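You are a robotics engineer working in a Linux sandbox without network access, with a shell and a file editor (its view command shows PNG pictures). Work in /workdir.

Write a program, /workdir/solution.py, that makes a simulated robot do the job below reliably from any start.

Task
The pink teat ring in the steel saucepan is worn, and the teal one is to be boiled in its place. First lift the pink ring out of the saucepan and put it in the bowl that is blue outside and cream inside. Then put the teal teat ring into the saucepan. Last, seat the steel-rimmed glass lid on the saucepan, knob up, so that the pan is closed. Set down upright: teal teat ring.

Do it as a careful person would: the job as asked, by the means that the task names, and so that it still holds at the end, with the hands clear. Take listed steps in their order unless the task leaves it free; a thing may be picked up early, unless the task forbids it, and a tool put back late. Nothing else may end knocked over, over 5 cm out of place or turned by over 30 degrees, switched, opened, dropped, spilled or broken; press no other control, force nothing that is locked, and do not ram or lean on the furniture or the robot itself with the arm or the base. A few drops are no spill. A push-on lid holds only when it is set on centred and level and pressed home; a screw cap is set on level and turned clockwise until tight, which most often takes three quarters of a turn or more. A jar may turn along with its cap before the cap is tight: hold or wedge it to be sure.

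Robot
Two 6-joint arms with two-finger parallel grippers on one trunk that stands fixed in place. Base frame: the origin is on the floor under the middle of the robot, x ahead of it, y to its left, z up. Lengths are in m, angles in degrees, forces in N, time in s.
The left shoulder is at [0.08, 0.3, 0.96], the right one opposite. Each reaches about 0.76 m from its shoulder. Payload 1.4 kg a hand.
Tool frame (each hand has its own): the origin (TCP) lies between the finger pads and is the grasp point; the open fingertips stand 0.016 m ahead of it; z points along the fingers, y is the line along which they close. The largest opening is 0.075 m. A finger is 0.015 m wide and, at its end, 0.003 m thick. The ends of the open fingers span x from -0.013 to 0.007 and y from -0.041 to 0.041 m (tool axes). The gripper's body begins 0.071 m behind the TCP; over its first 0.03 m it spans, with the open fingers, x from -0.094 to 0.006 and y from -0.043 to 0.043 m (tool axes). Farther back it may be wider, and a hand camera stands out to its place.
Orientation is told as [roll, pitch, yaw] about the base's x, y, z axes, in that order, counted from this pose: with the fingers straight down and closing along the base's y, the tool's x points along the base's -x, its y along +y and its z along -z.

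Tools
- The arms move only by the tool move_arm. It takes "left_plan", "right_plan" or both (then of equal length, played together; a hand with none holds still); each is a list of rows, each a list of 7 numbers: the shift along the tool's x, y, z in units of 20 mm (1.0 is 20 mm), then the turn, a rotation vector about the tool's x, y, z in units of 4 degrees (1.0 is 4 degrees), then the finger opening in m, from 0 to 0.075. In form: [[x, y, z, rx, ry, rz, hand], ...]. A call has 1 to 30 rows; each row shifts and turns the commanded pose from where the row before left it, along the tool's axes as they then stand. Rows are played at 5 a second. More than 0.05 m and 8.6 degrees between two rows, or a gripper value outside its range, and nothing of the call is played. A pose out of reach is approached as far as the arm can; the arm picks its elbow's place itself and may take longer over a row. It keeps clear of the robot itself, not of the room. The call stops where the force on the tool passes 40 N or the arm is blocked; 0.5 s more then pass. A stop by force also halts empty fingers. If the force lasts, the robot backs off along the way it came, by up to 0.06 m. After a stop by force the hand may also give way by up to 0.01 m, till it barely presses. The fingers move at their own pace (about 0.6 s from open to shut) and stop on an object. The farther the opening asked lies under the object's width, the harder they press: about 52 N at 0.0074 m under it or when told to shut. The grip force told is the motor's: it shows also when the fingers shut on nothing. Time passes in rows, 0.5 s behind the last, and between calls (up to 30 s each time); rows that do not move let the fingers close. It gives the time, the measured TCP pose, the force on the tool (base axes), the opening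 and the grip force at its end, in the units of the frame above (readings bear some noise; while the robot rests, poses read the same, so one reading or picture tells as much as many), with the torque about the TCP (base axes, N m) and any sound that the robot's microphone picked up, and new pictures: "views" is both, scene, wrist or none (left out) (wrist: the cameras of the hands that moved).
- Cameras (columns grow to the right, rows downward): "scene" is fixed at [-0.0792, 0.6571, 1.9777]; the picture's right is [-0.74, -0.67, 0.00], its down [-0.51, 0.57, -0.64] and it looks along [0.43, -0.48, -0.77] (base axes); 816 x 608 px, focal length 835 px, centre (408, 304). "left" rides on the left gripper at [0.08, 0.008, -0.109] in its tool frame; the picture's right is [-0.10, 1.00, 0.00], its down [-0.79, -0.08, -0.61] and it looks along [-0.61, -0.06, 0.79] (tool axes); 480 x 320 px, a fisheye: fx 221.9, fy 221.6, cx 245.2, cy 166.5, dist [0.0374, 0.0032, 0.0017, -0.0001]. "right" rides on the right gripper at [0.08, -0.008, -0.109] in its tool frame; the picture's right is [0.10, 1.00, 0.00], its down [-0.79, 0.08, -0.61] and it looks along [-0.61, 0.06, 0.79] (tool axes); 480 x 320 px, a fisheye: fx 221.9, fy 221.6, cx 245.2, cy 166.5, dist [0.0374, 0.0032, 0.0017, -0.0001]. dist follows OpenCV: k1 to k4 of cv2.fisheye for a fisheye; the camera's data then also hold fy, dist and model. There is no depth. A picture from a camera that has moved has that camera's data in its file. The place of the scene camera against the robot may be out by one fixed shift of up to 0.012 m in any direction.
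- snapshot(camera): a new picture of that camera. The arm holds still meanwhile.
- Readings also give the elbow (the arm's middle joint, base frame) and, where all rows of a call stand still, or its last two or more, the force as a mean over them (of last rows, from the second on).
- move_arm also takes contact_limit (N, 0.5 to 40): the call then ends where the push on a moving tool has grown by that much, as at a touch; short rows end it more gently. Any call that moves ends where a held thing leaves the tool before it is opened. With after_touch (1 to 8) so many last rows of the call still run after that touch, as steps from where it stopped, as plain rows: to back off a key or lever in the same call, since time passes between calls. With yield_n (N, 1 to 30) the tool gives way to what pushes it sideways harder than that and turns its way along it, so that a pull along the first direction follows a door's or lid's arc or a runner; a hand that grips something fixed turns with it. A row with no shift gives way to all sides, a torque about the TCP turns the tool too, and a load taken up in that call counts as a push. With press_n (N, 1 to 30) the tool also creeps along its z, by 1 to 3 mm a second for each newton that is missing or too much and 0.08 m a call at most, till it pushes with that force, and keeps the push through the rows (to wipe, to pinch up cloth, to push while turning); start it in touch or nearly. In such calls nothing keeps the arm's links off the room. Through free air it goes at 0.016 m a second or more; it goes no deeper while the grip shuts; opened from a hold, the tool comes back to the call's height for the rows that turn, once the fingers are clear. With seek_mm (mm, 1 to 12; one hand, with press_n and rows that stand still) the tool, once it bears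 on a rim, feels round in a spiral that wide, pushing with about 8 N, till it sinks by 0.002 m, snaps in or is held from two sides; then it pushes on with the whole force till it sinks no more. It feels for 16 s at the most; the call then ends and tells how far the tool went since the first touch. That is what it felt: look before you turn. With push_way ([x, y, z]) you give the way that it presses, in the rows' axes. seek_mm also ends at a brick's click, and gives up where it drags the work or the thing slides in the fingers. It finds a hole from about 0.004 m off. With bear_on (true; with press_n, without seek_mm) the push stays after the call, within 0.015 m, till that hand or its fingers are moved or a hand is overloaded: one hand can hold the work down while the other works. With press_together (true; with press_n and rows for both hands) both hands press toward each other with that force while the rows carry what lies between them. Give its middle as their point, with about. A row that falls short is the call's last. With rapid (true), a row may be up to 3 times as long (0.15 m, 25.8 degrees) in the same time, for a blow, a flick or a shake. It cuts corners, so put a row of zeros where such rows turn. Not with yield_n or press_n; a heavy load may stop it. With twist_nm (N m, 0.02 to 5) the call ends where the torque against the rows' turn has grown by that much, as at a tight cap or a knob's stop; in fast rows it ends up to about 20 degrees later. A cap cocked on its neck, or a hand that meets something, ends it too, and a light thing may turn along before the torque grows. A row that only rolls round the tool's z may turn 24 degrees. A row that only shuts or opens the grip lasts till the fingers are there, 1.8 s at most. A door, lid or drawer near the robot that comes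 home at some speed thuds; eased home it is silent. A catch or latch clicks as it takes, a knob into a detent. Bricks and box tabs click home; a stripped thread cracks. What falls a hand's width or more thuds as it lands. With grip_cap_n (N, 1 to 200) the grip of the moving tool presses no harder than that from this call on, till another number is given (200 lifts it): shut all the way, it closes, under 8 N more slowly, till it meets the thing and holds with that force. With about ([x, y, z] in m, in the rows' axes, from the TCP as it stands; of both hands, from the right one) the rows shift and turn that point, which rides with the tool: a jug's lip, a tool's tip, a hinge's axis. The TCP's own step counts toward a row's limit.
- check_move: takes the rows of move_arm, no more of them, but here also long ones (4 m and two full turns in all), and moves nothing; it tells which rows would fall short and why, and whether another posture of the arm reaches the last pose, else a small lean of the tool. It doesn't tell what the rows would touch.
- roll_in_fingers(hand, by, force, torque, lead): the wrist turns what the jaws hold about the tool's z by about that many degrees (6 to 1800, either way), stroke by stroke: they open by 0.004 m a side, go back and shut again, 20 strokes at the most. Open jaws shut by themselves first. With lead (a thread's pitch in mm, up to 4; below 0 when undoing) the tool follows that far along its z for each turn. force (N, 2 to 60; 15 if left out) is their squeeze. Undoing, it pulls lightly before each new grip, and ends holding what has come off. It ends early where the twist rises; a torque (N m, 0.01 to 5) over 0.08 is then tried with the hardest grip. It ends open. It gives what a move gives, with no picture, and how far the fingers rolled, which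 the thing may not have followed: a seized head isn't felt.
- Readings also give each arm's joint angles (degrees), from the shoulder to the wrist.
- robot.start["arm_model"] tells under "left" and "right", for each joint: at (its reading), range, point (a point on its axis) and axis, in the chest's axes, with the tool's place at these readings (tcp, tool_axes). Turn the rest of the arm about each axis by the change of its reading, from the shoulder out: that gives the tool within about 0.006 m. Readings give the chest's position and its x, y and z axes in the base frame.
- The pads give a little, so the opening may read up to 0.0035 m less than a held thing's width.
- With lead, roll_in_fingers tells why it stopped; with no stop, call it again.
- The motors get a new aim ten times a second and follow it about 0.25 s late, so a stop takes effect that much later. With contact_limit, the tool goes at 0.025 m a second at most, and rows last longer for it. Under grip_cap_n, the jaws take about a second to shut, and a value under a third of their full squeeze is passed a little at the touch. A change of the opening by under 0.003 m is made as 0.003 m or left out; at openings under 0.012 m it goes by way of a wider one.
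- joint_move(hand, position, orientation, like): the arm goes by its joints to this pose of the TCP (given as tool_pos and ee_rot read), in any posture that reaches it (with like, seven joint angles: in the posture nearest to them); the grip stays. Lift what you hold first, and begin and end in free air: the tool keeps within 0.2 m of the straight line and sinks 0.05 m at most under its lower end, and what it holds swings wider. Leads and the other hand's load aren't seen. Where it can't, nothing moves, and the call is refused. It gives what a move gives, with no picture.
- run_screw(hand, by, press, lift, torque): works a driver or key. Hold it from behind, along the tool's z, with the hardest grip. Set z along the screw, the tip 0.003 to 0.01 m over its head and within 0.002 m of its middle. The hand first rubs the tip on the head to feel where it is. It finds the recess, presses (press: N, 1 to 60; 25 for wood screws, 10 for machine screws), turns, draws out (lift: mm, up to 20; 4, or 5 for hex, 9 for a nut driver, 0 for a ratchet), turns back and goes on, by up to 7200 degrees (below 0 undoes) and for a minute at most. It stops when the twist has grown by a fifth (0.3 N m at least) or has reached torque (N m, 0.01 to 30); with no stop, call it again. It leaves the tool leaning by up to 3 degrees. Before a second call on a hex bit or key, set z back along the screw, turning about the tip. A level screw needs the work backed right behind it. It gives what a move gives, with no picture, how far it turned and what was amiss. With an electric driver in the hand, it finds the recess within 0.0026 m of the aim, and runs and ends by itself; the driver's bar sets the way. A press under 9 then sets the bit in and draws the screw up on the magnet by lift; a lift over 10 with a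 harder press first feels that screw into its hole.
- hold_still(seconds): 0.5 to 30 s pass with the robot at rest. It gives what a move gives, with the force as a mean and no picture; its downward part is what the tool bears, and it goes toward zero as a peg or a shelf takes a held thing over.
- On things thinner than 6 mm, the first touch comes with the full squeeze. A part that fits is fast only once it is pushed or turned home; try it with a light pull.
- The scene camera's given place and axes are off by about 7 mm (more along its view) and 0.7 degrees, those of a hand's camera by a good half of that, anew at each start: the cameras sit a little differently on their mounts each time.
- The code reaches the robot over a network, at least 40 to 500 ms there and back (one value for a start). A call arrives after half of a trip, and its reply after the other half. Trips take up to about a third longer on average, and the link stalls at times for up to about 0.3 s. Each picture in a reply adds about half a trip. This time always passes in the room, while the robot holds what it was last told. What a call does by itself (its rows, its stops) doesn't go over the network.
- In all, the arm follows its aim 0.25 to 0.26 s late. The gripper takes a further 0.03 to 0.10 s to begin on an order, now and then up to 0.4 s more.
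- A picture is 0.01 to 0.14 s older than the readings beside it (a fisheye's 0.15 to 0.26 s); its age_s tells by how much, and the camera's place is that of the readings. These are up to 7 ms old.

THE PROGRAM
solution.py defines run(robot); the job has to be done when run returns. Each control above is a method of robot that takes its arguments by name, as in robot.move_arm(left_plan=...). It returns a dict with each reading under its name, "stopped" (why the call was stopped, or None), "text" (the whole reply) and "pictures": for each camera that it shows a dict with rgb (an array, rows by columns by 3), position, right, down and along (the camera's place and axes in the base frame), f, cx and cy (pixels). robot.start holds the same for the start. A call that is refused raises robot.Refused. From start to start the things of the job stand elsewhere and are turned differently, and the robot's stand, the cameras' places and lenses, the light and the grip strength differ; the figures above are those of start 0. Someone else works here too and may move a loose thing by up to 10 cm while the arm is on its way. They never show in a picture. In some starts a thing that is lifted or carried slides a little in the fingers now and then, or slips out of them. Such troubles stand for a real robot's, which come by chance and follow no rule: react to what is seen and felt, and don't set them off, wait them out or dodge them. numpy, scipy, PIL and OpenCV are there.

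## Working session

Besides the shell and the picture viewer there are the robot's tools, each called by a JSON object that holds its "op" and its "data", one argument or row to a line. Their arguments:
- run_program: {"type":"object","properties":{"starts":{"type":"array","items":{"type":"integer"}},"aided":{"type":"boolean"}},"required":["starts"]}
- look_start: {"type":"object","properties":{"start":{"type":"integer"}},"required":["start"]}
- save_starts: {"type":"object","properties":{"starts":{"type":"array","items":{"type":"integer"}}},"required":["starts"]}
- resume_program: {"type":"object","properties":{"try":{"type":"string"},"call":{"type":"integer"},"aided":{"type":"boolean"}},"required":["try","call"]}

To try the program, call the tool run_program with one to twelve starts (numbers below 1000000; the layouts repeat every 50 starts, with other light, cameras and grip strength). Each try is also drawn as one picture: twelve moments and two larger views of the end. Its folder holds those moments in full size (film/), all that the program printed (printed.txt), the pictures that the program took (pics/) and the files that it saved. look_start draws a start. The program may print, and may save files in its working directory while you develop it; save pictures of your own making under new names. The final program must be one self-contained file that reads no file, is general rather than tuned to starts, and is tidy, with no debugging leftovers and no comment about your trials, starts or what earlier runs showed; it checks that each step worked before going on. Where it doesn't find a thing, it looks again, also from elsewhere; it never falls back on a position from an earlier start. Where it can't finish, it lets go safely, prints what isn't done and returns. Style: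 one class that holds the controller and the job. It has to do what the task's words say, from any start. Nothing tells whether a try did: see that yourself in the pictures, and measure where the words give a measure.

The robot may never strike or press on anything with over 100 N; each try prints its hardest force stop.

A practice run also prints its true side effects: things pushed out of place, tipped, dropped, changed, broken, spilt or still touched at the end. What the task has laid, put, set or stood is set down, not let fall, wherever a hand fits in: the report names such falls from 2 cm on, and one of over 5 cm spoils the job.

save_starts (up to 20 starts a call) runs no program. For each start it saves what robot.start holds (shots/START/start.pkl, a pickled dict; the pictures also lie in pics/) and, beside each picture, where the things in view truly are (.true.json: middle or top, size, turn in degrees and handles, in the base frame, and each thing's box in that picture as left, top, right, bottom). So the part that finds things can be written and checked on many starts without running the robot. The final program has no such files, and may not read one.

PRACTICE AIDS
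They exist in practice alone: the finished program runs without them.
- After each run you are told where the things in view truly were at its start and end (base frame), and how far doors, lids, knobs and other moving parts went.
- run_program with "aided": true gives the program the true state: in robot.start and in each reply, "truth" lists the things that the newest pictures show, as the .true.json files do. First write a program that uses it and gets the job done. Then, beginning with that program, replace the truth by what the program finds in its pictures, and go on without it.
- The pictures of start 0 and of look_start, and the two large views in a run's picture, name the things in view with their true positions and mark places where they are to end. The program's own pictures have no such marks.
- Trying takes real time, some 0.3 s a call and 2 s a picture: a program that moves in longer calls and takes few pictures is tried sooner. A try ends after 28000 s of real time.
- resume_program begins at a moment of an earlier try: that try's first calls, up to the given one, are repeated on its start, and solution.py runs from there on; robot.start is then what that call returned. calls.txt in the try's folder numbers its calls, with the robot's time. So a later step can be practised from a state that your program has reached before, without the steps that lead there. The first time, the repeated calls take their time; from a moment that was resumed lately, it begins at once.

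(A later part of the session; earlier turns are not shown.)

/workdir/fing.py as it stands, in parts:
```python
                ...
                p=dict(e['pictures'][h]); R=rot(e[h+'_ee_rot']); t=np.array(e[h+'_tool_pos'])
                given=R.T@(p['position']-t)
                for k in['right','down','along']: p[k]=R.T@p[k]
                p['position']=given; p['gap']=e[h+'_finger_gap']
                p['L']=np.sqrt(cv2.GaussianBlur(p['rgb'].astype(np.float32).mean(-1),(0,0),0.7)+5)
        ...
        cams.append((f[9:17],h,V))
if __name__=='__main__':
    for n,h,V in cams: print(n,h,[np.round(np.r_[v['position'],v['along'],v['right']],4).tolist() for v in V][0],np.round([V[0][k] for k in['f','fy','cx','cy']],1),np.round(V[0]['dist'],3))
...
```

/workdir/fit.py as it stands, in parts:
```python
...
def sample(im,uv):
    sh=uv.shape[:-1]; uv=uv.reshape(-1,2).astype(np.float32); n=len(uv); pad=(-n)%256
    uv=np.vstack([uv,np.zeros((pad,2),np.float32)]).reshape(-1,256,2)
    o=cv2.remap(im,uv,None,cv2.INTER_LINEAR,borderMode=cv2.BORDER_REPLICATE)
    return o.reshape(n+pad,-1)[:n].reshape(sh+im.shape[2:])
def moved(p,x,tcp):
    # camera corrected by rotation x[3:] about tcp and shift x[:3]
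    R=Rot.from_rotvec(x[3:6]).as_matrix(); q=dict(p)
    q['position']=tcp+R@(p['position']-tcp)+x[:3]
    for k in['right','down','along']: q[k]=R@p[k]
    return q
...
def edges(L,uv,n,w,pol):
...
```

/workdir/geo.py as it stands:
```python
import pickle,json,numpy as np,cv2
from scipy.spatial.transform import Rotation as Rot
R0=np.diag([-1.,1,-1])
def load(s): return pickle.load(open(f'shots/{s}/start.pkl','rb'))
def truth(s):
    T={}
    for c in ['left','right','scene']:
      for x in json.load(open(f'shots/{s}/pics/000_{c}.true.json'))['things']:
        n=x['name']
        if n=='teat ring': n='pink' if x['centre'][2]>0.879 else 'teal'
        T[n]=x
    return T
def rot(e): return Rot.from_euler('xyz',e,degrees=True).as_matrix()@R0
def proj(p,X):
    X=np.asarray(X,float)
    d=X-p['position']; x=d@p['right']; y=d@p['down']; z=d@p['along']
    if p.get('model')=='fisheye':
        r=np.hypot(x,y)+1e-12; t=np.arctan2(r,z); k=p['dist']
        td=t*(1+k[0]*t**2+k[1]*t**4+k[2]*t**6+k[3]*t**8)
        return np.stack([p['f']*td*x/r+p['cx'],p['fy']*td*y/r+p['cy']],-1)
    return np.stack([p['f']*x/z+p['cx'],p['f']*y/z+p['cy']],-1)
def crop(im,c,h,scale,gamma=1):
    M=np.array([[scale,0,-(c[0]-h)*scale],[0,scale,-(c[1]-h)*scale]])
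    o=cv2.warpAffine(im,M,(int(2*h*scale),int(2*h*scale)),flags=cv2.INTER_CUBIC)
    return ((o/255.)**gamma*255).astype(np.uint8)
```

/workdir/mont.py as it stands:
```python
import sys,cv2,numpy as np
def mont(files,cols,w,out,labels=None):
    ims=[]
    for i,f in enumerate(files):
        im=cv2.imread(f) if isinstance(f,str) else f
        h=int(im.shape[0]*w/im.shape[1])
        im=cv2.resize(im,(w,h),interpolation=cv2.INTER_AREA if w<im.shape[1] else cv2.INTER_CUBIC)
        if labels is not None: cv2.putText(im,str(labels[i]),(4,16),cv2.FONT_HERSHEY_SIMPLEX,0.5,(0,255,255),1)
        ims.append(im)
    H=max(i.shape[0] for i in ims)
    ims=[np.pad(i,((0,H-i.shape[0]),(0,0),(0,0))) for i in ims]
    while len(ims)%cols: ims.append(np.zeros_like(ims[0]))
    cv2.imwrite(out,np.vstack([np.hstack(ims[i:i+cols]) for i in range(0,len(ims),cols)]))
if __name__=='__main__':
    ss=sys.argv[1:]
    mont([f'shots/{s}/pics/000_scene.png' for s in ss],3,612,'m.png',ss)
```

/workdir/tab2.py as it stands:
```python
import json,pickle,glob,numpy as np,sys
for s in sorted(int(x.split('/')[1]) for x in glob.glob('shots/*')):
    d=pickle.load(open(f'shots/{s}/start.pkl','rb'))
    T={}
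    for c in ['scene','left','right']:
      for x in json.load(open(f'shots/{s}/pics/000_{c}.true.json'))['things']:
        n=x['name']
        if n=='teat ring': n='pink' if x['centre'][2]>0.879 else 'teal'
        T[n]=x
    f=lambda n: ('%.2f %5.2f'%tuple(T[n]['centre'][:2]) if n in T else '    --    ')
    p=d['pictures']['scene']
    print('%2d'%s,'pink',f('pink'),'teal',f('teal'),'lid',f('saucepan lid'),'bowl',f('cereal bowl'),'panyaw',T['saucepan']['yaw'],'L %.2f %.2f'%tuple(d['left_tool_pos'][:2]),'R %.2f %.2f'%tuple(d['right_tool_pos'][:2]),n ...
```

```bash
cd /workdir && cat > fing2.py <<'E'
from fing import *
M0=np.array([[-.057,0,-.036],[-.007,0,.015],[.003,0,.016],[.003,.003,.016],[.005,.008,-.012],[.007,.024,-.053],[.007,.027,-.058],[.007,.027,-.071]])
SEG=[(0,1,10,.1,.95),(2,3,1,.5,.5),(3,4,6,.1,.9),(4,5,10,.08,.9),(6,7,4,.2,.8)]
def nominal(h):
    s=1 if h=='left' else -1
    al=np.array([-.6094,-.0599*s,.7906]); al/=np.linalg.norm(al); ri=np.array([-.0975*s,.9952,0]); ri-=al*(al@ri); ri/=np.linalg.norm(ri)
    return dict(position=np.array([.080,.0077*s,-.1094]),right=ri,along=al,down=np.cross(al,ri))
def cam(v,h,x):
    q=dict(v,**nominal(h)); return moved(q,x,q['position'])
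def pts(M,gap):
    P=[];Q=[]
    for s in(1,-1):
        for a,b,n,t0,t1 in SEG:
            t=np.linspace(t0,t1,n)[:,None]; p=M[a]+(M[b]-M[a])*t; d=(M[b]-M[a])*0.01
            P.append((p+[0,gap/2,0])*[1,s,1]); Q.append((p+s*d+[0,gap/2,0])*[1,s,1])
    return np.vstack(P),np.vstack(Q)
def un(q,M):
    P,Q=pts(M,q['gap']); u=proj(q,P); t=proj(q,Q)-u; t/=np.linalg.norm(t,axis=1)[:,None]
    return u,np.c_[t[:,1],-t[:,0]]
sig=np.r_[[.004]*3,[.007]*3]
if __name__=='__main__':
  M=M0.copy(); X=np.zeros((len(cams),6))
  for i,(n,h,V) in enumerate(cams):
    G=[]
    for v in V:
        Ls=cv2.GaussianBlur(v['L'],(0,0),2.0); G.append(np.dstack([cv2.Sobel(Ls,cv2.CV_32F,1,0)/8,cv2.Sobel(Ls,cv2.CV_32F,0,1)/8]))
    def sc(x):
        s=0
        for v,g in zip(V,G):
            u,nn=un(cam(v,h,x),M); s+=(sample(g,u)*nn).sum()
        return s
    rng=np.random.default_rng(0); pop=np.c_[rng.normal(size=(250,3))*.005,np.zeros((250,3))]
    X[i]=pop[np.argmax([sc(x) for x in pop])]
  for w in[6,4,3,2,2]:
    O=[]
    for (n,h,V),x in zip(cams,X):
        o=[]
        for v in V:
            u,nn=un(cam(v,h,x),M); e,g=edges(v['Y'],u,nn,w,-1); o.append((e,nn,g>.4))
        O.append(o)
    def res(z):
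        Mv=z[:24].reshape(8,3); r=[]
        for i,((n,h,V),o) in enumerate(zip(cams,O)):
            x=z[24+6*i:30+6*i]
            r.append(np.concatenate([((proj(cam(v,h,x),pts(Mv,v['gap'])[0])-e)*nn).sum(1)*ok for v,(e,nn,ok) in zip(V,o)]+[x/sig*.3]))
        W=np.ones((8,3))*.3/.004; W[:3,1]=.3/.0002
        r.append(((Mv-M0)*W).ravel())
        return r
    z=np.r_[M.ravel(),X.ravel()]; r=res(z); S=lil_matrix((sum(map(len,r)),len(z))); k=0
    for i,a in enumerate(r):
        S[k:k+len(a),:24]=1
        if i<len(cams): S[k:k+len(a),24+6*i:30+6*i]=1
        k+=len(a)
    sol=least_squares(lambda z:np.concatenate(res(z)),z,jac_sparsity=S,loss='soft_l1',f_scale=.4,x_scale='jac',max_nfev=40,tr_options=dict(atol=1e-9,btol=1e-9))
    M=sol.x[:24].reshape(8,3); X=sol.x[24:].reshape(-1,6); print(w,np.median(np.abs(sol.fun)))
  print(np.round(M*1000,1))
  for (n,h,V),x,r in zip(cams,X,res(sol.x)): print(n,h,np.round(x[:3]*1000,1),np.round(np.degrees(x[3:]),2),np.round(np.median(np.abs(r)),2))
  print(X.mean(0),X.std(0))
  print(np.round(np.mean([r[:-6] for r in res(sol.x)[:-1]],0).reshape(4,-1),1))
  pickle.dump((M,X),open('fing.pkl','wb'))
E
time python fing2.py
```

```text
6 0.13287426006319414
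4 0.09625739663003255
3 0.08718019180348757
2 0.09047614508712583
2 0.08443891768332784
[[-51.6   2.2 -36.7]
 [ -9.   -0.2  11.2]
 [  5.7   0.   14.5]
 [  6.    2.5  15.9]
 [  6.    7.4 -11.8]
 [  6.1  24.9 -53.9]
 [ -1.9  32.6 -57.6]
 [ 16.5  20.7 -72.6]]
start100 left [-2.8 -0.7 -4.6] [-0.05  0.27 -0.17] 0.06
start100 right [-0.9 -0.7 -7.2] [-0.16 -0.09 -0.11] 0.08
start101 left [ 3.   1.4 -5. ] [-0.26  0.06 -0.55] 0.1
start101 right [-3.   3.2  2.4] [-0.12 -0.1   0.11] 0.08
start102 left [-1.2 -4.  -3.9] [-0.4  -0.27  0.38] 0.06
start102 right [-0.3 -2.5  1. ] [-0.17 -0.09 -0.17] 0.07
start103 left [-3.2 -0.  -0.3] [-0.37 -0.01 -0.13] 0.08
start103 right [ 5.2  1.4 -1.2] [-0.32 -0.16  0.3 ] 0.07
start104 left [-4.4  3.3  2.1] [ 0.21  0.13 -0.28] 0.09
start104 right [ 3.4 -0.9 -3.9] [-0.27  0.3  -0.06] 0.12
start106 left [-7.5 -3.9  6.9] [-0.4   0.02 -0.21] 0.07
start106 right [ 4.4  2.4 -2.4] [-0.02 -0.25  0.04] 0.08
start107 left [-3.3 -3.5  7.7] [-0.24 -0.08 -0.13] 0.07
start107 right [-2.2  0.1  4.7] [-0.26 -0.25  0.17] 0.12
start110 left [1.7 0.2 3. ] [-0.22  0.04  0.16] 0.09
start110 right [-1.2 -3.4  1.6] [-0.31  0.23 -0.31] 0.12
start111 left [-4.2  2.   4.5] [-0.25  0.14  0.14] 0.09
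start111 right [ 2.1 -0.4  1.1] [-0.16  0.12  0.15] 0.1
start114 left [-2.1 -1.9  5.9] [-0.22  0.06 -0.31] 0.09
start114 right [ 3.5  0.7 -0.3] [-0.58 -0.01 -0.23] 0.08
start117 left [-1.2  1.4 -1.8] [-0.31 -0.17  0.25] 0.09
start117 right [-0.6 -1.1  2.4] [ 0.11 -0.25 -0.28] 0.07
start134 left [ 0.6 -0.9  0.3] [-0.45  0.19 -0.34] 0.07
start134 right [ 6.2 -2.9 -2.3] [-0.28  0.16  0.42] 0.11
[-3.27679718e-04 -4.42477659e-04  4.57167708e-04 -3.99207597e-03
 -1.22355222e-05 -8.37340769e-04] [0.00334074 0.00215102 0.00383874 0.00295236 0.002939   0.00436302]
[[ 0.1  0.   0.  -0.1 -0.1 -0.1 -0.3 -0.2 -0.   0.3  0.  -0.1 -0.1 -0.1
  -0.2 -0.1 -0.  -0.1 -0.2 -0.1 -0.1  0.  -0.  -0.1 -0.  -0.  -0.   0.
   0.   0.  -0. ]
 [ 0.1  0.1  0.1 -0.   0.  -0.  -0.1 -0.1  0.1  0.4 -0.1  0.   0.1  0.1
   0.1  0.1  0.1  0.1  0.1  0.   0.   0.   0.   0.   0.   0.1  0.   0.
   0.   0.   0. ]
 [ 0.   0.  -0.  -0.  -0.1 -0.2 -0.2 -0.2 -0.   0.3 -0.   0.  -0.1 -0.1
  -0.1 -0.1 -0.1 -0.2 -0.1 -0.  -0.1  0.  -0.   0.   0.  -0.   0.   0.
  -0.   0.   0. ]
 [ 0.1  0.2  0.1  0.   0.  -0.1 -0.1 -0.2  0.   0.4  0.   0.1  0.   0.
  -0.  -0.  -0.   0.   0.   0.  -0.   0.  -0.  -0.  -0.  -0.  -0.   0.
   0.   0.   0. ]]
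real	0m47.476s
user	0m47.422s
sys	0m0.108s
```

```bash
cd /workdir && rm -f m*.png && cat > v1.py <<'E'
import pickle,glob,cv2,numpy as np
from mont import mont
from geo import *
ims=[];lab=[]
for s in [1,4,15,49]:
    L=pickle.load(open(f'runs/005_start{s}/log.pkl','rb'))
    n={'teal':0,'pink':0}; got={}
    for e in L[1:]:
        for c,p in e.get('pictures',{}).items():
            if c=='scene': continue
            for k,tag in[('teal','teal'),('pink','pan')]:
                if e['tag']==tag: got.setdefault(k,[]).append((p,e))
    for k in got:
      for p,e in (got[k][0],got[k][-1]):
        u=proj(p,e['T'][k]['centre'])
        ims.append(crop(p['rgb'][...,::-1].copy(),u,70,2.6)); lab.append(f"{s} {k} {np.linalg.norm(p['position']-e['T'][k]['centre']):.2f}")
mont(ims,4,364,'m1.png',lab)
E
python v1.py
```

```text
(no output)
```

View /workdir/m1.png

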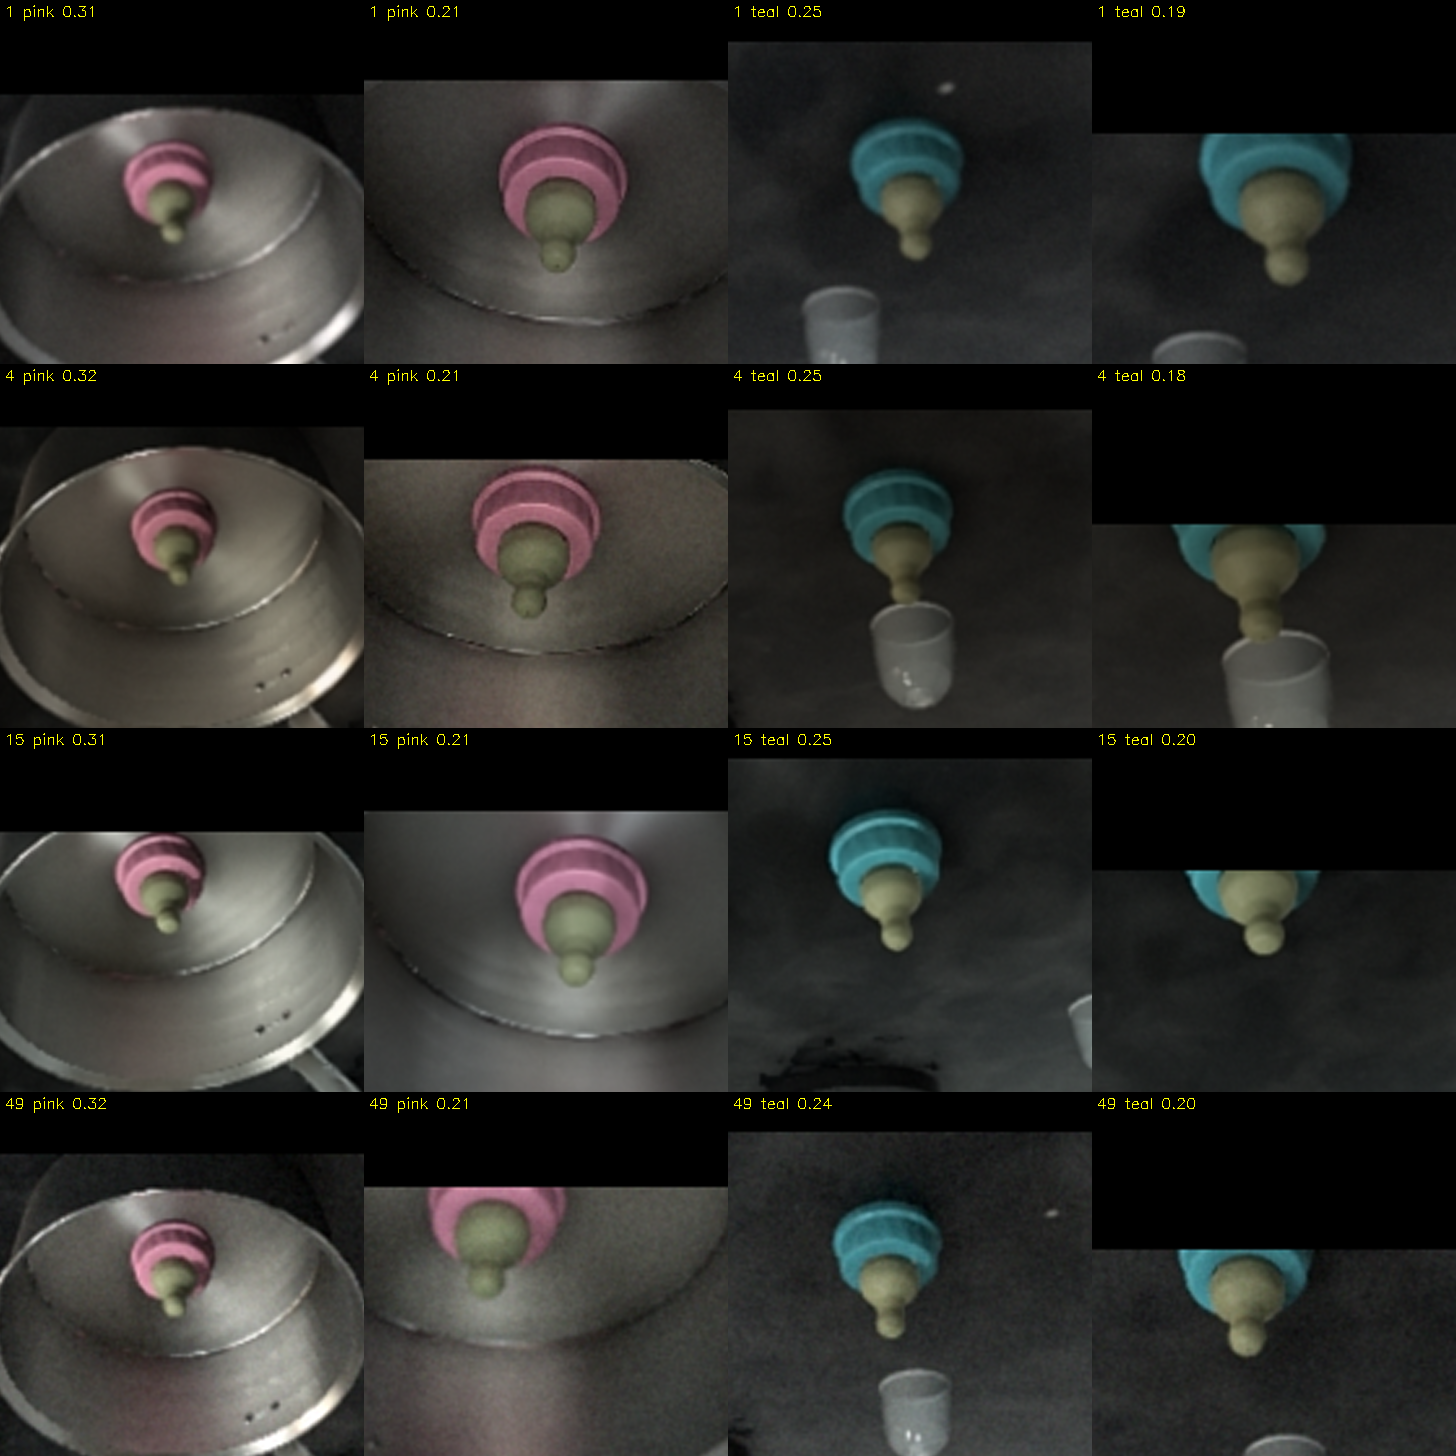

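```bash
cd /workdir && python -c "
from geo import *
np.set_printoptions(precision=4,suppress=True)
d=load(0); m=d['arm_model']['left']
for k in m: print(k); print(np.array(m[k]))
print(d.keys())
"; python tab2.py | head -50 | cut -c1-75; cat runs/006_start114/calls.txt | head
```

```text
at
[ 0.25 26.64  0.   93.35 59.64 90.46 -0.27]
range
[[-148.  173.]
 [ -88.  118.]
 [   0.    0.]
 [   2.  175.]
 [ -88.   88.]
 [   2.  178.]
 [-118.  118.]]
point
[[ 0.06    0.3    -0.0409]
 [ 0.08    0.2999  0.    ]
 [ 0.08    0.2999  0.    ]
 [ 0.1984  0.2994  0.236 ]
 [ 0.4406  0.2983  0.1655]
 [ 0.4805  0.2982  0.0918]
 [ 0.4413  0.2986  0.0562]]
axis
[[ 0.      0.     -1.    ]
 [ 0.0043  1.      0.    ]
 [ 0.      0.      0.    ]
 [ 0.0043  1.      0.    ]
 [ 0.0043  1.      0.    ]
 [ 1.     -0.0043  0.0065]
 [-0.0065 -0.008   0.9999]]
slides
[False False False False False False False]
tcp
[ 0.3981  0.3001 -0.0751]
tool_axes
[[-0.9999  0.009  -0.0065]
 [ 0.0089  0.9999  0.008 ]
 [ 0.0065  0.008  -0.9999]]
dict_keys(['stopped', 'text', 'time', 'left_tool_pos', 'left_ee_rot', 'left_force', 'left_wrist_torque', 'left_finger_gap', 'left_grip_force', 'left_joint angles', 'left_elbow', 'right_tool_pos', 'right_ee_rot', 'right_force', 'right_wrist_torque', 'right_finger_gap', 'right_grip_force', 'right_joint angles', 'right_elbow', 'chest position', 'chest axes', 'pictures', 'arm_model'])
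 0 pink 0.55  0.08 teal 0.80  0.22 lid 0.62  0.32 bowl 0.51 -0.22 panyaw 0.
 1 pink 0.50 -0.02 teal 0.68  0.26 lid 0.48  0.28 bowl 0.45 -0.31 panyaw 0.
 2 pink 0.50  0.08 teal 0.70  0.28 lid 0.53  0.29 bowl 0.47 -0.20 panyaw 0.
 3 pink 0.50  0.08 teal 0.70  0.23 lid 0.45  0.34 bowl 0.45 -0.25 panyaw 0.
 4 pink 0.50  0.03 teal 0.70  0.26 lid 0.47  0.37 bowl 0.46 -0.20 panyaw 0.
 5 pink 0.55  0.08 teal 0.72  0.25 lid 0.55  0.37 bowl 0.47 -0.27 panyaw 0.
 6 pink 0.50  0.08 teal 0.70  0.33 lid 0.47  0.42 bowl 0.42 -0.24 panyaw 0.
 7 pink 0.55 -0.02 teal 0.73  0.21 lid 0.48  0.23 bowl 0.48 -0.29 panyaw 0.
 8 pink 0.50 -0.02 teal 0.72  0.12 lid 0.50  0.25 bowl 0.47 -0.30 panyaw 0.
 9 pink 0.50  0.08 teal 0.74  0.25 lid 0.57  0.40 bowl 0.46 -0.21 panyaw 0.
10 pink 0.50  0.08 teal 0.64  0.25 lid 0.41  0.31 bowl 0.40 -0.24 panyaw 0.
11 pink 0.50  0.03 teal 0.68  0.25 lid 0.46  0.27 bowl 0.45 -0.20 panyaw 0.
12 pink 0.50 -0.02 teal 0.69  0.14 lid 0.42  0.22 bowl 0.42 -0.23 panyaw 0.
13 pink 0.55  0.03 teal 0.78  0.23 lid 0.55  0.35 bowl 0.54 -0.34 panyaw 0.
14 pink 0.50  0.03 teal 0.61  0.18 lid 0.45  0.35 bowl 0.40 -0.19 panyaw 0.
15 pink 0.50 -0.02 teal 0.58  0.13 lid 0.43  0.30 bowl 0.46 -0.29 panyaw 0.
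16 pink 0.50 -0.02 teal 0.69  0.11 lid 0.57  0.29 bowl 0.41 -0.28 panyaw 0.
17 pink 0.55 -0.02 teal 0.76  0.12 lid 0.64  0.29 bowl 0.49 -0.27 panyaw 0.
18 pink 0.55  0.08 teal 0.59  0.27 lid 0.56  0.44 bowl 0.50 -0.20 panyaw 0.
19 pink 0.50  0.03 teal 0.73  0.26 lid 0.40  0.25 bowl 0.44 -0.27 panyaw 0.
20 pink 0.50 -0.02 teal 0.67  0.18 lid 0.45  0.29 bowl 0.45 -0.21 panyaw 0.
21 pink 0.55  0.03 teal 0.74  0.22 lid 0.48  0.31 bowl 0.44 -0.20 panyaw 0.
22 pink 0.50  0.03 teal 0.73  0.18 lid 0.42  0.28 bowl 0.44 -0.23 panyaw 0.
23 pink 0.50  0.03 teal 0.71  0.21 lid 0.42  0.27 bowl 0.46 -0.21 panyaw 0.
24 pink 0.55  0.03 teal 0.78  0.22 lid 0.55  0.37 bowl 0.48 -0.20 panyaw 0.
25 pink 0.50 -0.07 teal 0.69  0.08 lid 0.42  0.26 bowl 0.50 -0.32 panyaw 0.
26 pink 0.50 -0.02 teal 0.66  0.21 lid 0.41  0.24 bowl 0.50 -0.33 panyaw 0.
27 pink 0.50  0.03 teal 0.70  0.19 lid 0.45  0.34 bowl 0.44 -0.20 panyaw 0.
28 pink 0.50  0.03 teal 0.73  0.24 lid 0.49  0.38 bowl 0.44 -0.17 panyaw 0.
29 pink 0.50  0.03 teal 0.71  0.26 lid 0.41  0.29 bowl 0.49 -0.30 panyaw 0.
30 pink 0.50 -0.02 teal 0.69  0.16 lid 0.42  0.21 bowl 0.46 -0.25 panyaw 0.
31 pink 0.55  0.03 teal 0.66  0.23 lid 0.47  0.32 bowl 0.51 -0.21 panyaw 0.
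32 pink 0.55 -0.02 teal 0.78  0.18 lid 0.48  0.29 bowl 0.46 -0.23 panyaw 0.
33 pink 0.50  0.03 teal 0.68  0.28 lid 0.50  0.29 bowl 0.40 -0.21 panyaw 0.
34 pink 0.55  0.03 teal 0.76  0.17 lid 0.55  0.32 bowl 0.44 -0.18 panyaw 0.
35 pink 0.50 -0.02 teal 0.73  0.21 lid 0.47  0.30 bowl 0.45 -0.31 panyaw 0.
36 pink 0.50  0.03 teal 0.69  0.30 lid 0.54  0.34 bowl 0.43 -0.28 panyaw 0.
37 pink 0.55 -0.02 teal 0.78  0.13 lid 0.56  0.29 bowl 0.51 -0.36 panyaw 0.
38 pink 0.55  0.08 teal 0.79  0.21 lid 0.52  0.43 bowl 0.52 -0.15 panyaw 0.
39 pink 0.50  0.03 teal 0.70  0.16 lid 0.58  0.34 bowl 0.49 -0.26 panyaw 0.
40 pink 0.60  0.03 teal 0.71  0.29 lid 0.50  0.35 bowl 0.57 -0.28 panyaw 0.
41 pink 0.50  0.03 teal 0.76  0.17 lid 0.57  0.38 bowl 0.49 -0.18 panyaw 0.
42 pink 0.55  0.08 teal 0.70  0.32 lid 0.52  0.36 bowl 0.47 -0.26 panyaw 0.
43 pink 0.55  0.03 teal 0.71  0.21 lid 0.50  0.37 bowl 0.44 -0.22 panyaw 0.
44 pink 0.50 -0.02 teal 0.72  0.12 lid 0.52  0.21 bowl 0.47 -0.39 panyaw 0.
45 pink 0.50  0.03 teal 0.62  0.23 lid 0.44  0.37 bowl 0.46 -0.29 panyaw 0.
46 pink 0.50 -0.02 teal 0.68  0.21 lid 0.45  0.29 bowl 0.38 -0.21 panyaw 0.
47 pink 0.55  0.03 teal 0.76  0.22 lid 0.60  0.35 bowl 0.47 -0.31 panyaw 0.
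48 pink 0.50  0.03 teal 0.69  0.20 lid 0.52  0.26 bowl 0.44 -0.33 panyaw 0.
49 pink 0.50  0.03 teal 0.65  0.26 lid 0.47  0.34 bowl 0.45 -0.21 panyaw 0.
1 1.5 s move_arm
2 2.6 s move_arm
3 4.3 s move_arm
4 6.7 s move_arm
5 6.9 s snapshot
6 9.3 s move_arm
7 10.8 s move_arm
8 13.2 s move_arm
9 14.9 s move_arm
```

```bash
cd /workdir && python -c "
import pickle
L=pickle.load(open('runs/006_start114/log.pkl','rb'))
print(L[2]['stopped']); print(L[2]['text'][:1500])
"; sed -i "s/p\['position'\]=given;/p['position']=given; p['cx']-=.5; p['cy']-=.5;/" fing.py && sed -i 's/^SEG=.*/SEG=[(0,1,10,.15,.9),(3,4,8,.1,.9),(4,5,10,.08,.9)]/' fing2.py && python fing2.py | grep -v start | head -18
```

```text
None
time: 2.6
left_tool_pos: [0.3023, 0.3, 0.9999]
left_ee_rot: [0.4, 0.9, -0.6]
left_force: [-0.5, 0.3, -1.5]
left_wrist_torque: [-0.04, -0.01, -0.02]
left_finger_gap: 0.0749
left_grip_force: 0.0
left_joint angles: [0.3, 4.0, 0.0, 96.1, 80.8, 90.4, -0.2]
left_elbow: [0.098, 0.3001, 1.223]
right_tool_pos: [0.4965, -0.2971, 0.9332]
right_ee_rot: [0.4, -0.8, 0.6]
right_force: [-9.6, -0.3, -2.1]
right_wrist_torque: [0.03, -0.04, 0.03]
right_finger_gap: 0.0749
right_grip_force: 0.0
right_joint angles: [0.3, 53.1, 0.0, 37.9, 88.2, 89.6, -0.3]
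right_elbow: [0.291, -0.2988, 1.1179]
right hand out of reach, approached as far as the arm can: row 2 (row 2: joint 4 at its end (1 is at the shoulder); short by 0.006 m and 0.0 degrees)
right joints allow a turn about the tool's z of: [120.0, -120.0]
chest position: [0.0001, -0.0001, 0.96]
chest axes: [[1.0, 0.0, 0.0], [0.0, 1.0, 0.0], [0.0, 0.0, 1.0]]
6 0.12744055902241422
4 0.10571297247924369
3 0.09775707654087137
2 0.09549045680598817
2 0.10434023188851235
[[-51.    2.3 -36.2]
 [ -9.5  -0.3  10.2]
 [  3.    0.   16. ]
 [  5.9   2.3  16.1]
 [  5.6   7.6 -12.5]
 [  7.4  11.3 -24. ]
 [  7.   27.  -58. ]
 [  7.   27.  -71. ]]
[-2.18536393e-04 -4.92350772e-04 -4.92141670e-05 -2.29488345e-03
 -1.30072990e-04  9.62116751e-05] [0.003353   0.00214522 0.00378112 0.00299741 0.00275576 0.00397215]
[[ 0.  -0.  -0.  -0.  -0.  -0.1 -0.1 -0.2 -0.3  0.2 -0.  -0.1 -0.  -0.1
  -0.1 -0.1 -0.1 -0.  -0.1 -0.2  0.1  0.   0.  -0.1 -0.1 -0.1 -0.1  0.5]
 [-0.   0.1  0.   0.   0.   0.  -0.  -0.1 -0.   0.3  0.1  0.1  0.1  0.1
```

```bash
cd /workdir && cat > job.py <<'E'
"""Swap the pink teat ring in the saucepan for the teal one, then close the pan.

The arms' readings are only good to about a centimetre, so every grasp and every
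set-down is steered by the camera of the hand that does it.
"""
import cv2
import numpy as np
from scipy.optimize import least_squares
from scipy.spatial.transform import Rotation

UP = np.array([0.0, 0.0, 1.0])
FINGERS_DOWN = np.diag([-1.0, 1.0, -1.0])
SIDE = {"left": 1.0, "right": -1.0}
OPEN = 0.075

# The arm: its upright first axis (for the left side), link lengths and the wrist in tool axes.
SHOULDER, SHOULDER_OFFSET = np.array([0.06, 0.3, 0.96]), 0.02
UPPER_ARM, FOREARM, WRIST_LINK, FOREARM_KINK = 0.264, 0.2523, 0.074, np.radians(13.8)
WRIST = np.array([-0.044, 0.0, -0.166])

# A finger's outline as its camera sees it; y counts from the pad.
FINGER_EDGES = np.array([
    [[-0.051, 0.002, -0.0365], [-0.009, 0.0, 0.011]],
    [[0.006, 0.0024, 0.016], [0.006, 0.0075, -0.012]],
    [[0.006, 0.0075, -0.012], [0.006, 0.0249, -0.054]],
])
FINGER_CORNERS = np.array([
    [0.007, 0.0, 0.017], [-0.009, 0.0, 0.015], [0.007, 0.003, 0.017], [0.007, 0.027, -0.056],
    [0.007, 0.029, -0.072], [0.007, 0.0, -0.072], [-0.075, 0.0, -0.065],
])

COUNTER = 0.85
# Round edges of each thing: radius, height over its foot, and +1 where the inside is brighter.
RIMS = {
    "pan": [(0.0895, 0.0927, 1)],
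    "bowl": [(0.075, 0.0677, 1)],
    "lid": [(0.0905, 0.010, 1), (0.079, 0.011, -1)],
}
# A teat ring's convex parts as circles (radius, height): flange, collar, dome and tip of the teat.
RING_PARTS = [
    [(0.023, 0.0), (0.023, 0.005)],
    [(0.0205, 0.005), (0.0205, 0.0175), (0.019, 0.020)],
    [(0.0123, 0.020), (0.012, 0.028), (0.007, 0.036)],
    [(0.0055, 0.036), (0.006, 0.047), (0.002, 0.052)],
]
HUES = {"pink": (305.0, 357.0), "teal": (160.0, 202.0)}


def unit(v):
    return v / (np.linalg.norm(v, axis=-1, keepdims=True) + 1e-12)


def turn(rotvec):
    return cv2.Rodrigues(np.array(rotvec, float))[0]


def swing(a, b):
    """The smallest rotation that takes direction a to direction b."""
    normal = np.cross(a, b)
    if np.linalg.norm(normal) < 1e-6:
        normal = np.cross(a, [0.6, 0.8, 0.0])
    return turn(unit(normal) * np.radians(angle(a, b)))


def angle(a, b):
    return np.degrees(np.arccos(np.clip((a * b).sum(-1), -1.0, 1.0)))


def circle(count):
    a = np.linspace(0.0, 2 * np.pi, count, endpoint=False)
    return np.stack([np.cos(a), np.sin(a), 0 * a], -1)


def orientation(heading, tilt, roll=0.0):
    """Tool axes for fingers tilted forward from straight down, all in degrees."""
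    angles = np.stack(np.broadcast_arrays(heading, -tilt, -roll), -1)
    return Rotation.from_euler("ZYZ", angles, degrees=True).as_matrix() @ FINGERS_DOWN


def project(view, points):
    local = (points - view["origin"]) @ view["axes"]
    if view["dist"] is None:
        scale = 1.0 / np.maximum(local[..., 2], 1e-3)
    else:
        radius = np.hypot(local[..., 0], local[..., 1]) + 1e-9
        theta = np.minimum(np.arctan2(radius, local[..., 2]), 1.6)
        scale = theta * np.polyval([*view["dist"][::-1], 1.0], theta ** 2) / radius
    return local[..., :2] * scale[..., None] * view["focal"] + view["centre"]


def ray(view, pixel):
    flat = (pixel - view["centre"]) / view["focal"]
    if view["dist"] is None:
        return view["axes"] @ unit(np.r_[flat, 1.0])
    theta = bent = np.linalg.norm(flat)
    for _ in range(6):
        theta = bent / np.polyval([*view["dist"][::-1], 1.0], theta ** 2)
    return view["axes"] @ np.r_[unit(flat) * np.sin(theta), np.cos(theta)]


def sample(image, pixels, border=cv2.BORDER_REPLICATE):
    grid = pixels.astype(np.float32).reshape(len(pixels), -1, 2)
    return cv2.remap(image, grid, None, cv2.INTER_LINEAR, borderMode=border).reshape(pixels.shape[:-1])


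def blur(image, sigma):
    return cv2.GaussianBlur(image.astype(np.float32), (0, 0), sigma)


class TeatRingSwap:
    """The controller of both arms, their cameras, and the job itself."""

    def __init__(self, robot):
        self.robot = robot
        self.state = robot.start
        self.grip = {hand: OPEN for hand in SIDE}
        self.lean = {hand: np.eye(3) for hand in SIDE}  # true tool axes in the read ones
        self.mount = {}  # each hand camera's place and axes in the tool frame
        for hand in SIDE:
            view = self.make_view(robot.start["pictures"][hand])
            position, axes = self.pose(hand)
            self.mount[hand] = (axes.T @ (view["origin"] - position), axes.T @ view["axes"])
        self.place = {}  # the middle of each thing's foot, as last seen
        self.axis = {}  # and the direction of its top

    # ------------------------------------------------------------------ motion

    def pose(self, hand):
        read = Rotation.from_euler("xyz", self.state[hand + "_ee_rot"], degrees=True).as_matrix()
        return np.array(self.state[hand + "_tool_pos"]), read @ FINGERS_DOWN @ self.lean[hand]

    def play(self, hand, steps, **options):
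        rows = [[*map(float, step), self.grip[hand]] for step in steps]
        self.state = self.robot.move_arm(**{hand + "_plan": rows}, **options)

    def move(self, hand, position, axes=None, pace=0.03):
        """Go in a straight line from the measured pose, easing in and out."""
        start, start_axes = self.pose(hand)
        axes = start_axes if axes is None else axes
        shift = position - start
        read = start_axes @ self.lean[hand].T
        twist = Rotation.from_matrix(read.T @ axes @ self.lean[hand].T).as_rotvec()
        count = max(np.linalg.norm(shift) / pace, np.degrees(np.linalg.norm(twist)) / 5.0)
        count = int(min(np.ceil(count + 0.01), 30))
        marks = (1 - np.cos(np.linspace(0.0, np.pi, count + 1))) / 2
        self.play(hand, [np.r_[(read @ turn(twist * a)).T @ shift / 0.02, np.degrees(twist) / 4] * (b - a)
                         for a, b in zip(marks, marks[1:])])

    def settle(self, hand, position, axes, tolerance=0.0015, pace=0.015):
        """Move, then make up for what the soft joints left undone."""
        for _ in range(5):
            self.move(hand, position, axes, pace)
            if self.state["stopped"] or np.linalg.norm(self.pose(hand)[0] - position) < tolerance:
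                break

    def set_grip(self, hand, opening, **options):
        self.grip[hand] = opening
        self.play(hand, np.zeros((3, 6)), **options)

    @staticmethod
    def heading(hand, point):
        return np.degrees(np.arctan2(point[1] - SHOULDER[1] * SIDE[hand], point[0] - SHOULDER[0]))

    @staticmethod
    def spare_reach(hand, position, axes):
        """How much farther the arm could stretch at these poses; negative where it cannot take them."""
        wrist = position + axes @ WRIST - SHOULDER * [1.0, SIDE[hand], 1.0]
        outward = (axes[..., :2, 2] * unit(wrist[..., :2])).sum(-1)
        pitch = np.pi - np.arctan2(outward, -axes[..., 2, 2])
        out = np.linalg.norm(wrist[..., :2], axis=-1) - SHOULDER_OFFSET - WRIST_LINK * np.sin(pitch)
        rise = wrist[..., 2] - WRIST_LINK * np.cos(pitch)
        span = np.hypot(out, rise)
        fold = np.clip((span ** 2 + FOREARM ** 2 - UPPER_ARM ** 2) / (2 * span * FOREARM), -1.0, 1.0)
        bend = pitch - np.arctan2(out, rise) - np.arccos(fold) - FOREARM_KINK
        return np.where(np.abs(bend) < np.radians(83), UPPER_ARM + FOREARM - span, -1.0)

    # ------------------------------------------------------------------ pictures

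    @staticmethod
    def make_view(picture):
        grey = blur(picture["rgb"].mean(-1), 0.7)
        return {
            "rgb": picture["rgb"], "grey": grey, "tone": np.sqrt(grey + 5), "clear": np.ones_like(grey),
            "origin": np.array(picture["position"], float),
            "axes": np.column_stack([picture[key] for key in ("right", "down", "along")]),
            "focal": np.array([picture["f"], picture.get("fy", picture["f"])]),
            "centre": np.array([picture["cx"], picture["cy"]]) - 0.5,
            "dist": picture["dist"] if picture.get("model") == "fisheye" else None,
        }

    def look(self, hand):
        """A picture of a hand's camera, placed by the hand's pose, with the gripper masked out."""
        self.play(hand, np.zeros((1, 6)), views="wrist")
        return self.hand_view(hand)

    def hand_view(self, hand):
        view = self.make_view(self.state["pictures"][hand])
        view["origin"], view["axes"] = self.mount[hand]
        clear = np.zeros(view["grey"].shape, np.uint8)
        cv2.circle(clear, tuple(view["centre"].astype(int).tolist()), int(1.09 * view["focal"][0]), 1, -1)
        corners = FINGER_CORNERS + [0.0, self.state[hand + "_finger_gap"] / 2, 0.0]
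        body = np.linspace([0.007, -0.05, -0.062], [0.007, 0.05, -0.062], 5)
        for part in (corners, corners * [1, -1, 1], np.r_[body, body - [0.03, 0.0, 0.08]]):
            cv2.fillConvexPoly(clear, cv2.convexHull(project(view, part).astype(np.int32)), 0)
        view["clear"] = cv2.erode(clear, np.ones((5, 5), np.uint8), borderValue=0).astype(np.float32)
        position, axes = self.pose(hand)
        view["origin"], view["axes"] = position + axes @ view["origin"], axes @ view["axes"]
        return view

    def overview(self):
        return self.make_view(self.robot.snapshot(camera="scene")["pictures"]["scene"])

    @staticmethod
    def fit_edges(image, clear, outline, spread, windows):
        """Fit the parameters of outline(x) -> (pixels, normals toward the dark side) to an image.

        Returns the parameters, and which points are in view and which lie on an edge.
        """
        x = np.zeros(len(spread))
        for window in windows:
            pixels, normals = outline(x)
            steps = np.arange(-window - 1, window + 1.01, 0.5)
            profile = sample(image, pixels[:, None] + steps[:, None] * normals[:, None])
            drop, steps = profile[:, :-2] - profile[:, 2:], steps[1:-1]
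            left, middle, right = drop[:, :-2], drop[:, 1:-1], drop[:, 2:]
            peaks = middle * ((middle >= left) & (middle > right)) * np.exp(-0.5 * (steps[1:-1] / window) ** 2)
            best = np.arange(len(pixels)), peaks.argmax(1)
            a, b, c = left[best], middle[best], right[best]
            offset = steps[1:-1][best[1]] + 0.25 * (a - c) / np.minimum(a - 2 * b + c, -1e-6)
            found = pixels + offset[:, None] * normals
            seen = sample(clear, pixels, cv2.BORDER_CONSTANT) > 0.9
            good = seen & (peaks[best] > 0.15)

            def misfit(x):
                return np.r_[((outline(x)[0] - found) * normals).sum(1) * good, 0.3 * x / spread]

            x = least_squares(misfit, x, loss="cauchy", f_scale=0.6, x_scale=spread, max_nfev=12).x
        return x, seen, good & (np.abs(misfit(x)[:len(good)]) < 0.8)

    def fit_mount(self, hand):
        """Correct the camera's place on the hand from the dark fingers against a bright wall."""
        view = self.look(hand)
        tone = view["tone"]
        origin, axes = self.mount[hand]
        edges = FINGER_EDGES + [0.0, self.state[hand + "_finger_gap"] / 2, 0.0]
        edges = np.r_[edges, edges[:, ::-1] * [1, -1, 1]]
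        along = np.linspace(0.1, 0.9, 10)[:, None, None]
        points = (edges[:, 0] * (1 - along) + edges[:, 1] * along).reshape(-1, 3)
        ahead = points + 0.01 * np.tile(edges[:, 1] - edges[:, 0], (len(along), 1))

        def outline(x):
            moved = dict(view, origin=origin + x[:3], axes=turn(x[3:]) @ axes)
            pixels = project(moved, points)
            return pixels, unit(project(moved, ahead) - pixels) @ [[0.0, 1.0], [-1.0, 0.0]]

        def contrast(shift):
            pixels, normals = outline(np.r_[shift, 0.0, 0.0, 0.0])
            return np.tanh(sample(tone, pixels - 3 * normals) - sample(tone, pixels + 3 * normals)).sum()

        shifts = np.mgrid[-5:6, -5:6, -2:3].reshape(3, -1).T * [0.0025, 0.0025, 0.005] @ axes.T
        origin = origin + max(shifts, key=contrast)
        x, _, on_edge = self.fit_edges(view["grey"] / 25, np.ones_like(tone), outline,
                                       np.repeat([0.004, 0.006], 3), (6, 4, 2))
        if on_edge.mean() > 0.75:
            self.mount[hand] = (origin + x[:3], turn(x[3:]) @ axes)
        return on_edge.mean() > 0.75

    def fit_rim(self, view, name, foot, axis, windows=(6, 4, 2, 2)):
        """Refine the pose of a round thing from a near guess: foot, axis and a score of 0 to 1."""
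        frame = swing(UP, axis)
        height = RIMS[name][0][1]
        middle = foot + axis * height
        points = np.array([circle(120) * r + UP * (z - height) for r, z, _ in RIMS[name]])
        signs = np.array([sign for _, _, sign in RIMS[name]])[:, None, None]

        def outline(x):
            pixels = project(view, middle + x[:3] + points @ (frame @ turn([x[3], x[4], 0.0])).T)
            normals = unit(np.roll(pixels, -1, 1) - np.roll(pixels, 1, 1)) @ [[0.0, 1.0], [-1.0, 0.0]]
            return pixels.reshape(-1, 2), (normals * signs).reshape(-1, 2)

        spread = np.array([0.02, 0.02, 0.02, 0.08, 0.08])
        x, seen, on_edge = self.fit_edges(view["tone"], view["clear"], outline, spread, windows)
        axis = frame @ turn([x[3], x[4], 0.0]) @ UP
        score = on_edge.sum() / max(seen.sum(), 0.45 * len(seen))
        return middle + x[:3] - axis * height, axis, score

    def find_rim(self, view, name, near, within):
        """Search the picture, flattened onto the plane of the rim, for a round thing that stands level."""
        cell, (radius, height, _) = 0.002, RIMS[name][0]
        cells = int((within + radius) / cell) + 10
        grid = np.mgrid[-cells:cells + 1, -cells:cells + 1] * cell
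        plane = np.dstack([*grid, 0 * grid[0] + height]) + near
        pixels = project(view, plane)
        slope = np.array(np.gradient(blur(sample(view["tone"], pixels), 1.3)))
        slope *= sample(view["clear"], pixels, cv2.BORDER_CONSTANT) / (np.hypot(*slope) + 0.12)
        offsets = np.mgrid[-60:61, -60:61] * cell
        distance = np.hypot(*offsets) + 1e-9
        above = view["origin"][2] - plane[0, 0, 2]
        guesses = []
        for scale in np.arange(0.85, 1.16, 0.03):
            if abs(above / scale - above) > 0.035:
                continue
            band = sum(-sign * np.exp(-0.5 * ((distance - r * scale) / 0.0015) ** 2) for r, _, sign in RIMS[name])
            kernels = (offsets / distance * band / np.abs(band).sum()).astype(np.float32)
            score = sum(cv2.filter2D(s, -1, k, borderType=cv2.BORDER_CONSTANT) for s, k in zip(slope, kernels))
            peak = (score == cv2.dilate(score, np.ones((15, 15), np.uint8))) & (np.hypot(*grid) < within)
            guesses += [(value, view["origin"] + (point - view["origin"]) / scale - UP * height)
                        for value, point in zip(score[peak], plane[peak])]
        best, top_score = None, 0.5
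        for _, guess in sorted(guesses, key=lambda g: -g[0])[:6]:
            foot, axis, score = self.fit_rim(view, name, guess, UP)
            inside = sample(view["grey"], project(view, foot + axis * height + circle(40) * radius * 0.8))
            outside = sample(view["grey"], project(view, foot + axis * height + circle(40) * radius * 1.2))
            if name == "bowl" and np.median(inside) < 1.5 * np.median(outside):
                continue
            if score > top_score and abs(foot[2] - near[2]) < 0.04 and angle(axis, UP) < 12:
                best, top_score = (foot, axis), score
            if top_score > 0.8:
                break
        self.dbg = top_score
        return best
E
cat > t_scene.py <<'E'
import pickle,glob,sys,time,numpy as np,cv2
from job import *
import geo
class R: pass
def mk(start):
    r=R(); r.start=start; return TeatRingSwap(r)
def tpos(T): return {'pan':T['pink']['centre'],'lid':T['saucepan lid']['centre'],'bowl':T['cereal bowl']['centre']}
if __name__=='__main__':
  J=mk(geo.load(0)); cases=[]
  for f in sorted(glob.glob('runs/006_*/log.pkl')):
    L=pickle.load(open(f,'rb')); s=int(f.split('start')[1].split('/')[0])
    for e in L:
        if e['tag']=='park': cases.append((s,e['pictures']['scene'],geo.truth(s%50)))
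  if len(sys.argv)>1: cases=[(s,geo.load(s)['pictures']['scene'],geo.truth(s)) for s in range(50)]
  for s,p,T in cases:
    v=J.make_view(p); out=''; t=time.time()
    for n in RIMS:
        r=J.find_rim(v,n,np.array([.55,0,.85]),.55)
        tp=tpos(T)[n]
        out+=f' {n} '+('   --------------------  ' if r is None else '%4.0f %4.0f %4.0f a%.1f s%.2f'%(*(r[0]-[*tp[:2],.85])*1000,angle(r[1],UP),J.dbg))
    print(s,out,round(time.time()-t,1))
E
python t_scene.py
```

```text
100  pan   -6   20   -9 a0.6 s1.00 bowl   -7   14  -18 a0.6 s1.00 lid   -8   18  -14 a0.5 s0.86 0.5
101  pan   -2   11    6 a0.8 s0.97 bowl    2   13   -1 a4.7 s1.00 lid   -4    9   10 a0.6 s0.97 0.5
102  pan    7   -9    3 a1.0 s0.97 bowl    7   -8    1 a1.6 s0.92 lid    6  -10    4 a0.7 s0.68 0.7
103  pan   13  -13  -24 a0.9 s0.97 bowl   15  -22  -33 a0.6 s1.00 lid   10  -16  -26 a0.3 s0.86 0.5
104  pan   -1  -22   -5 a1.0 s0.68 bowl   -0  -21   -2 a1.1 s0.99 lid   -6  -17   -5 a0.9 s0.85 0.6
106  pan   -7  -22    3 a0.8 s0.98 bowl   -9  -24    2 a1.0 s0.99 lid   -3  -25   -8 a0.9 s0.84 0.3
107  pan   17   -1  -10 a0.6 s0.98 bowl   20    2  -15 a6.3 s0.88 lid   16   -4   -8 a0.2 s0.95 0.5
110  pan    2    8   -4 a0.8 s0.93 bowl    2   -7  -22 a1.0 s0.97 lid   -1    1   -7 a2.4 s0.64 0.6
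111  pan    6   20   -7 a0.6 s1.00 bowl    3   15  -14 a0.7 s1.00 lid    9   23   -0 a2.0 s0.68 0.6
114  pan    5   -6   -2 a0.7 s1.00 bowl    5  -10   -5 a0.6 s0.97 lid    2   -9   -8 a0.4 s0.90 0.6
117  pan  -10  -14   16 a1.1 s0.99 bowl  -13  -20   15 a1.5 s1.00 lid   -8  -16    6 a1.2 s0.89 0.5
134  pan  -13    2   -0 a0.4 s0.97 bowl  -11   -5   -5 a0.5 s1.00 lid  -12    1   -5 a0.6 s0.83 0.5
```

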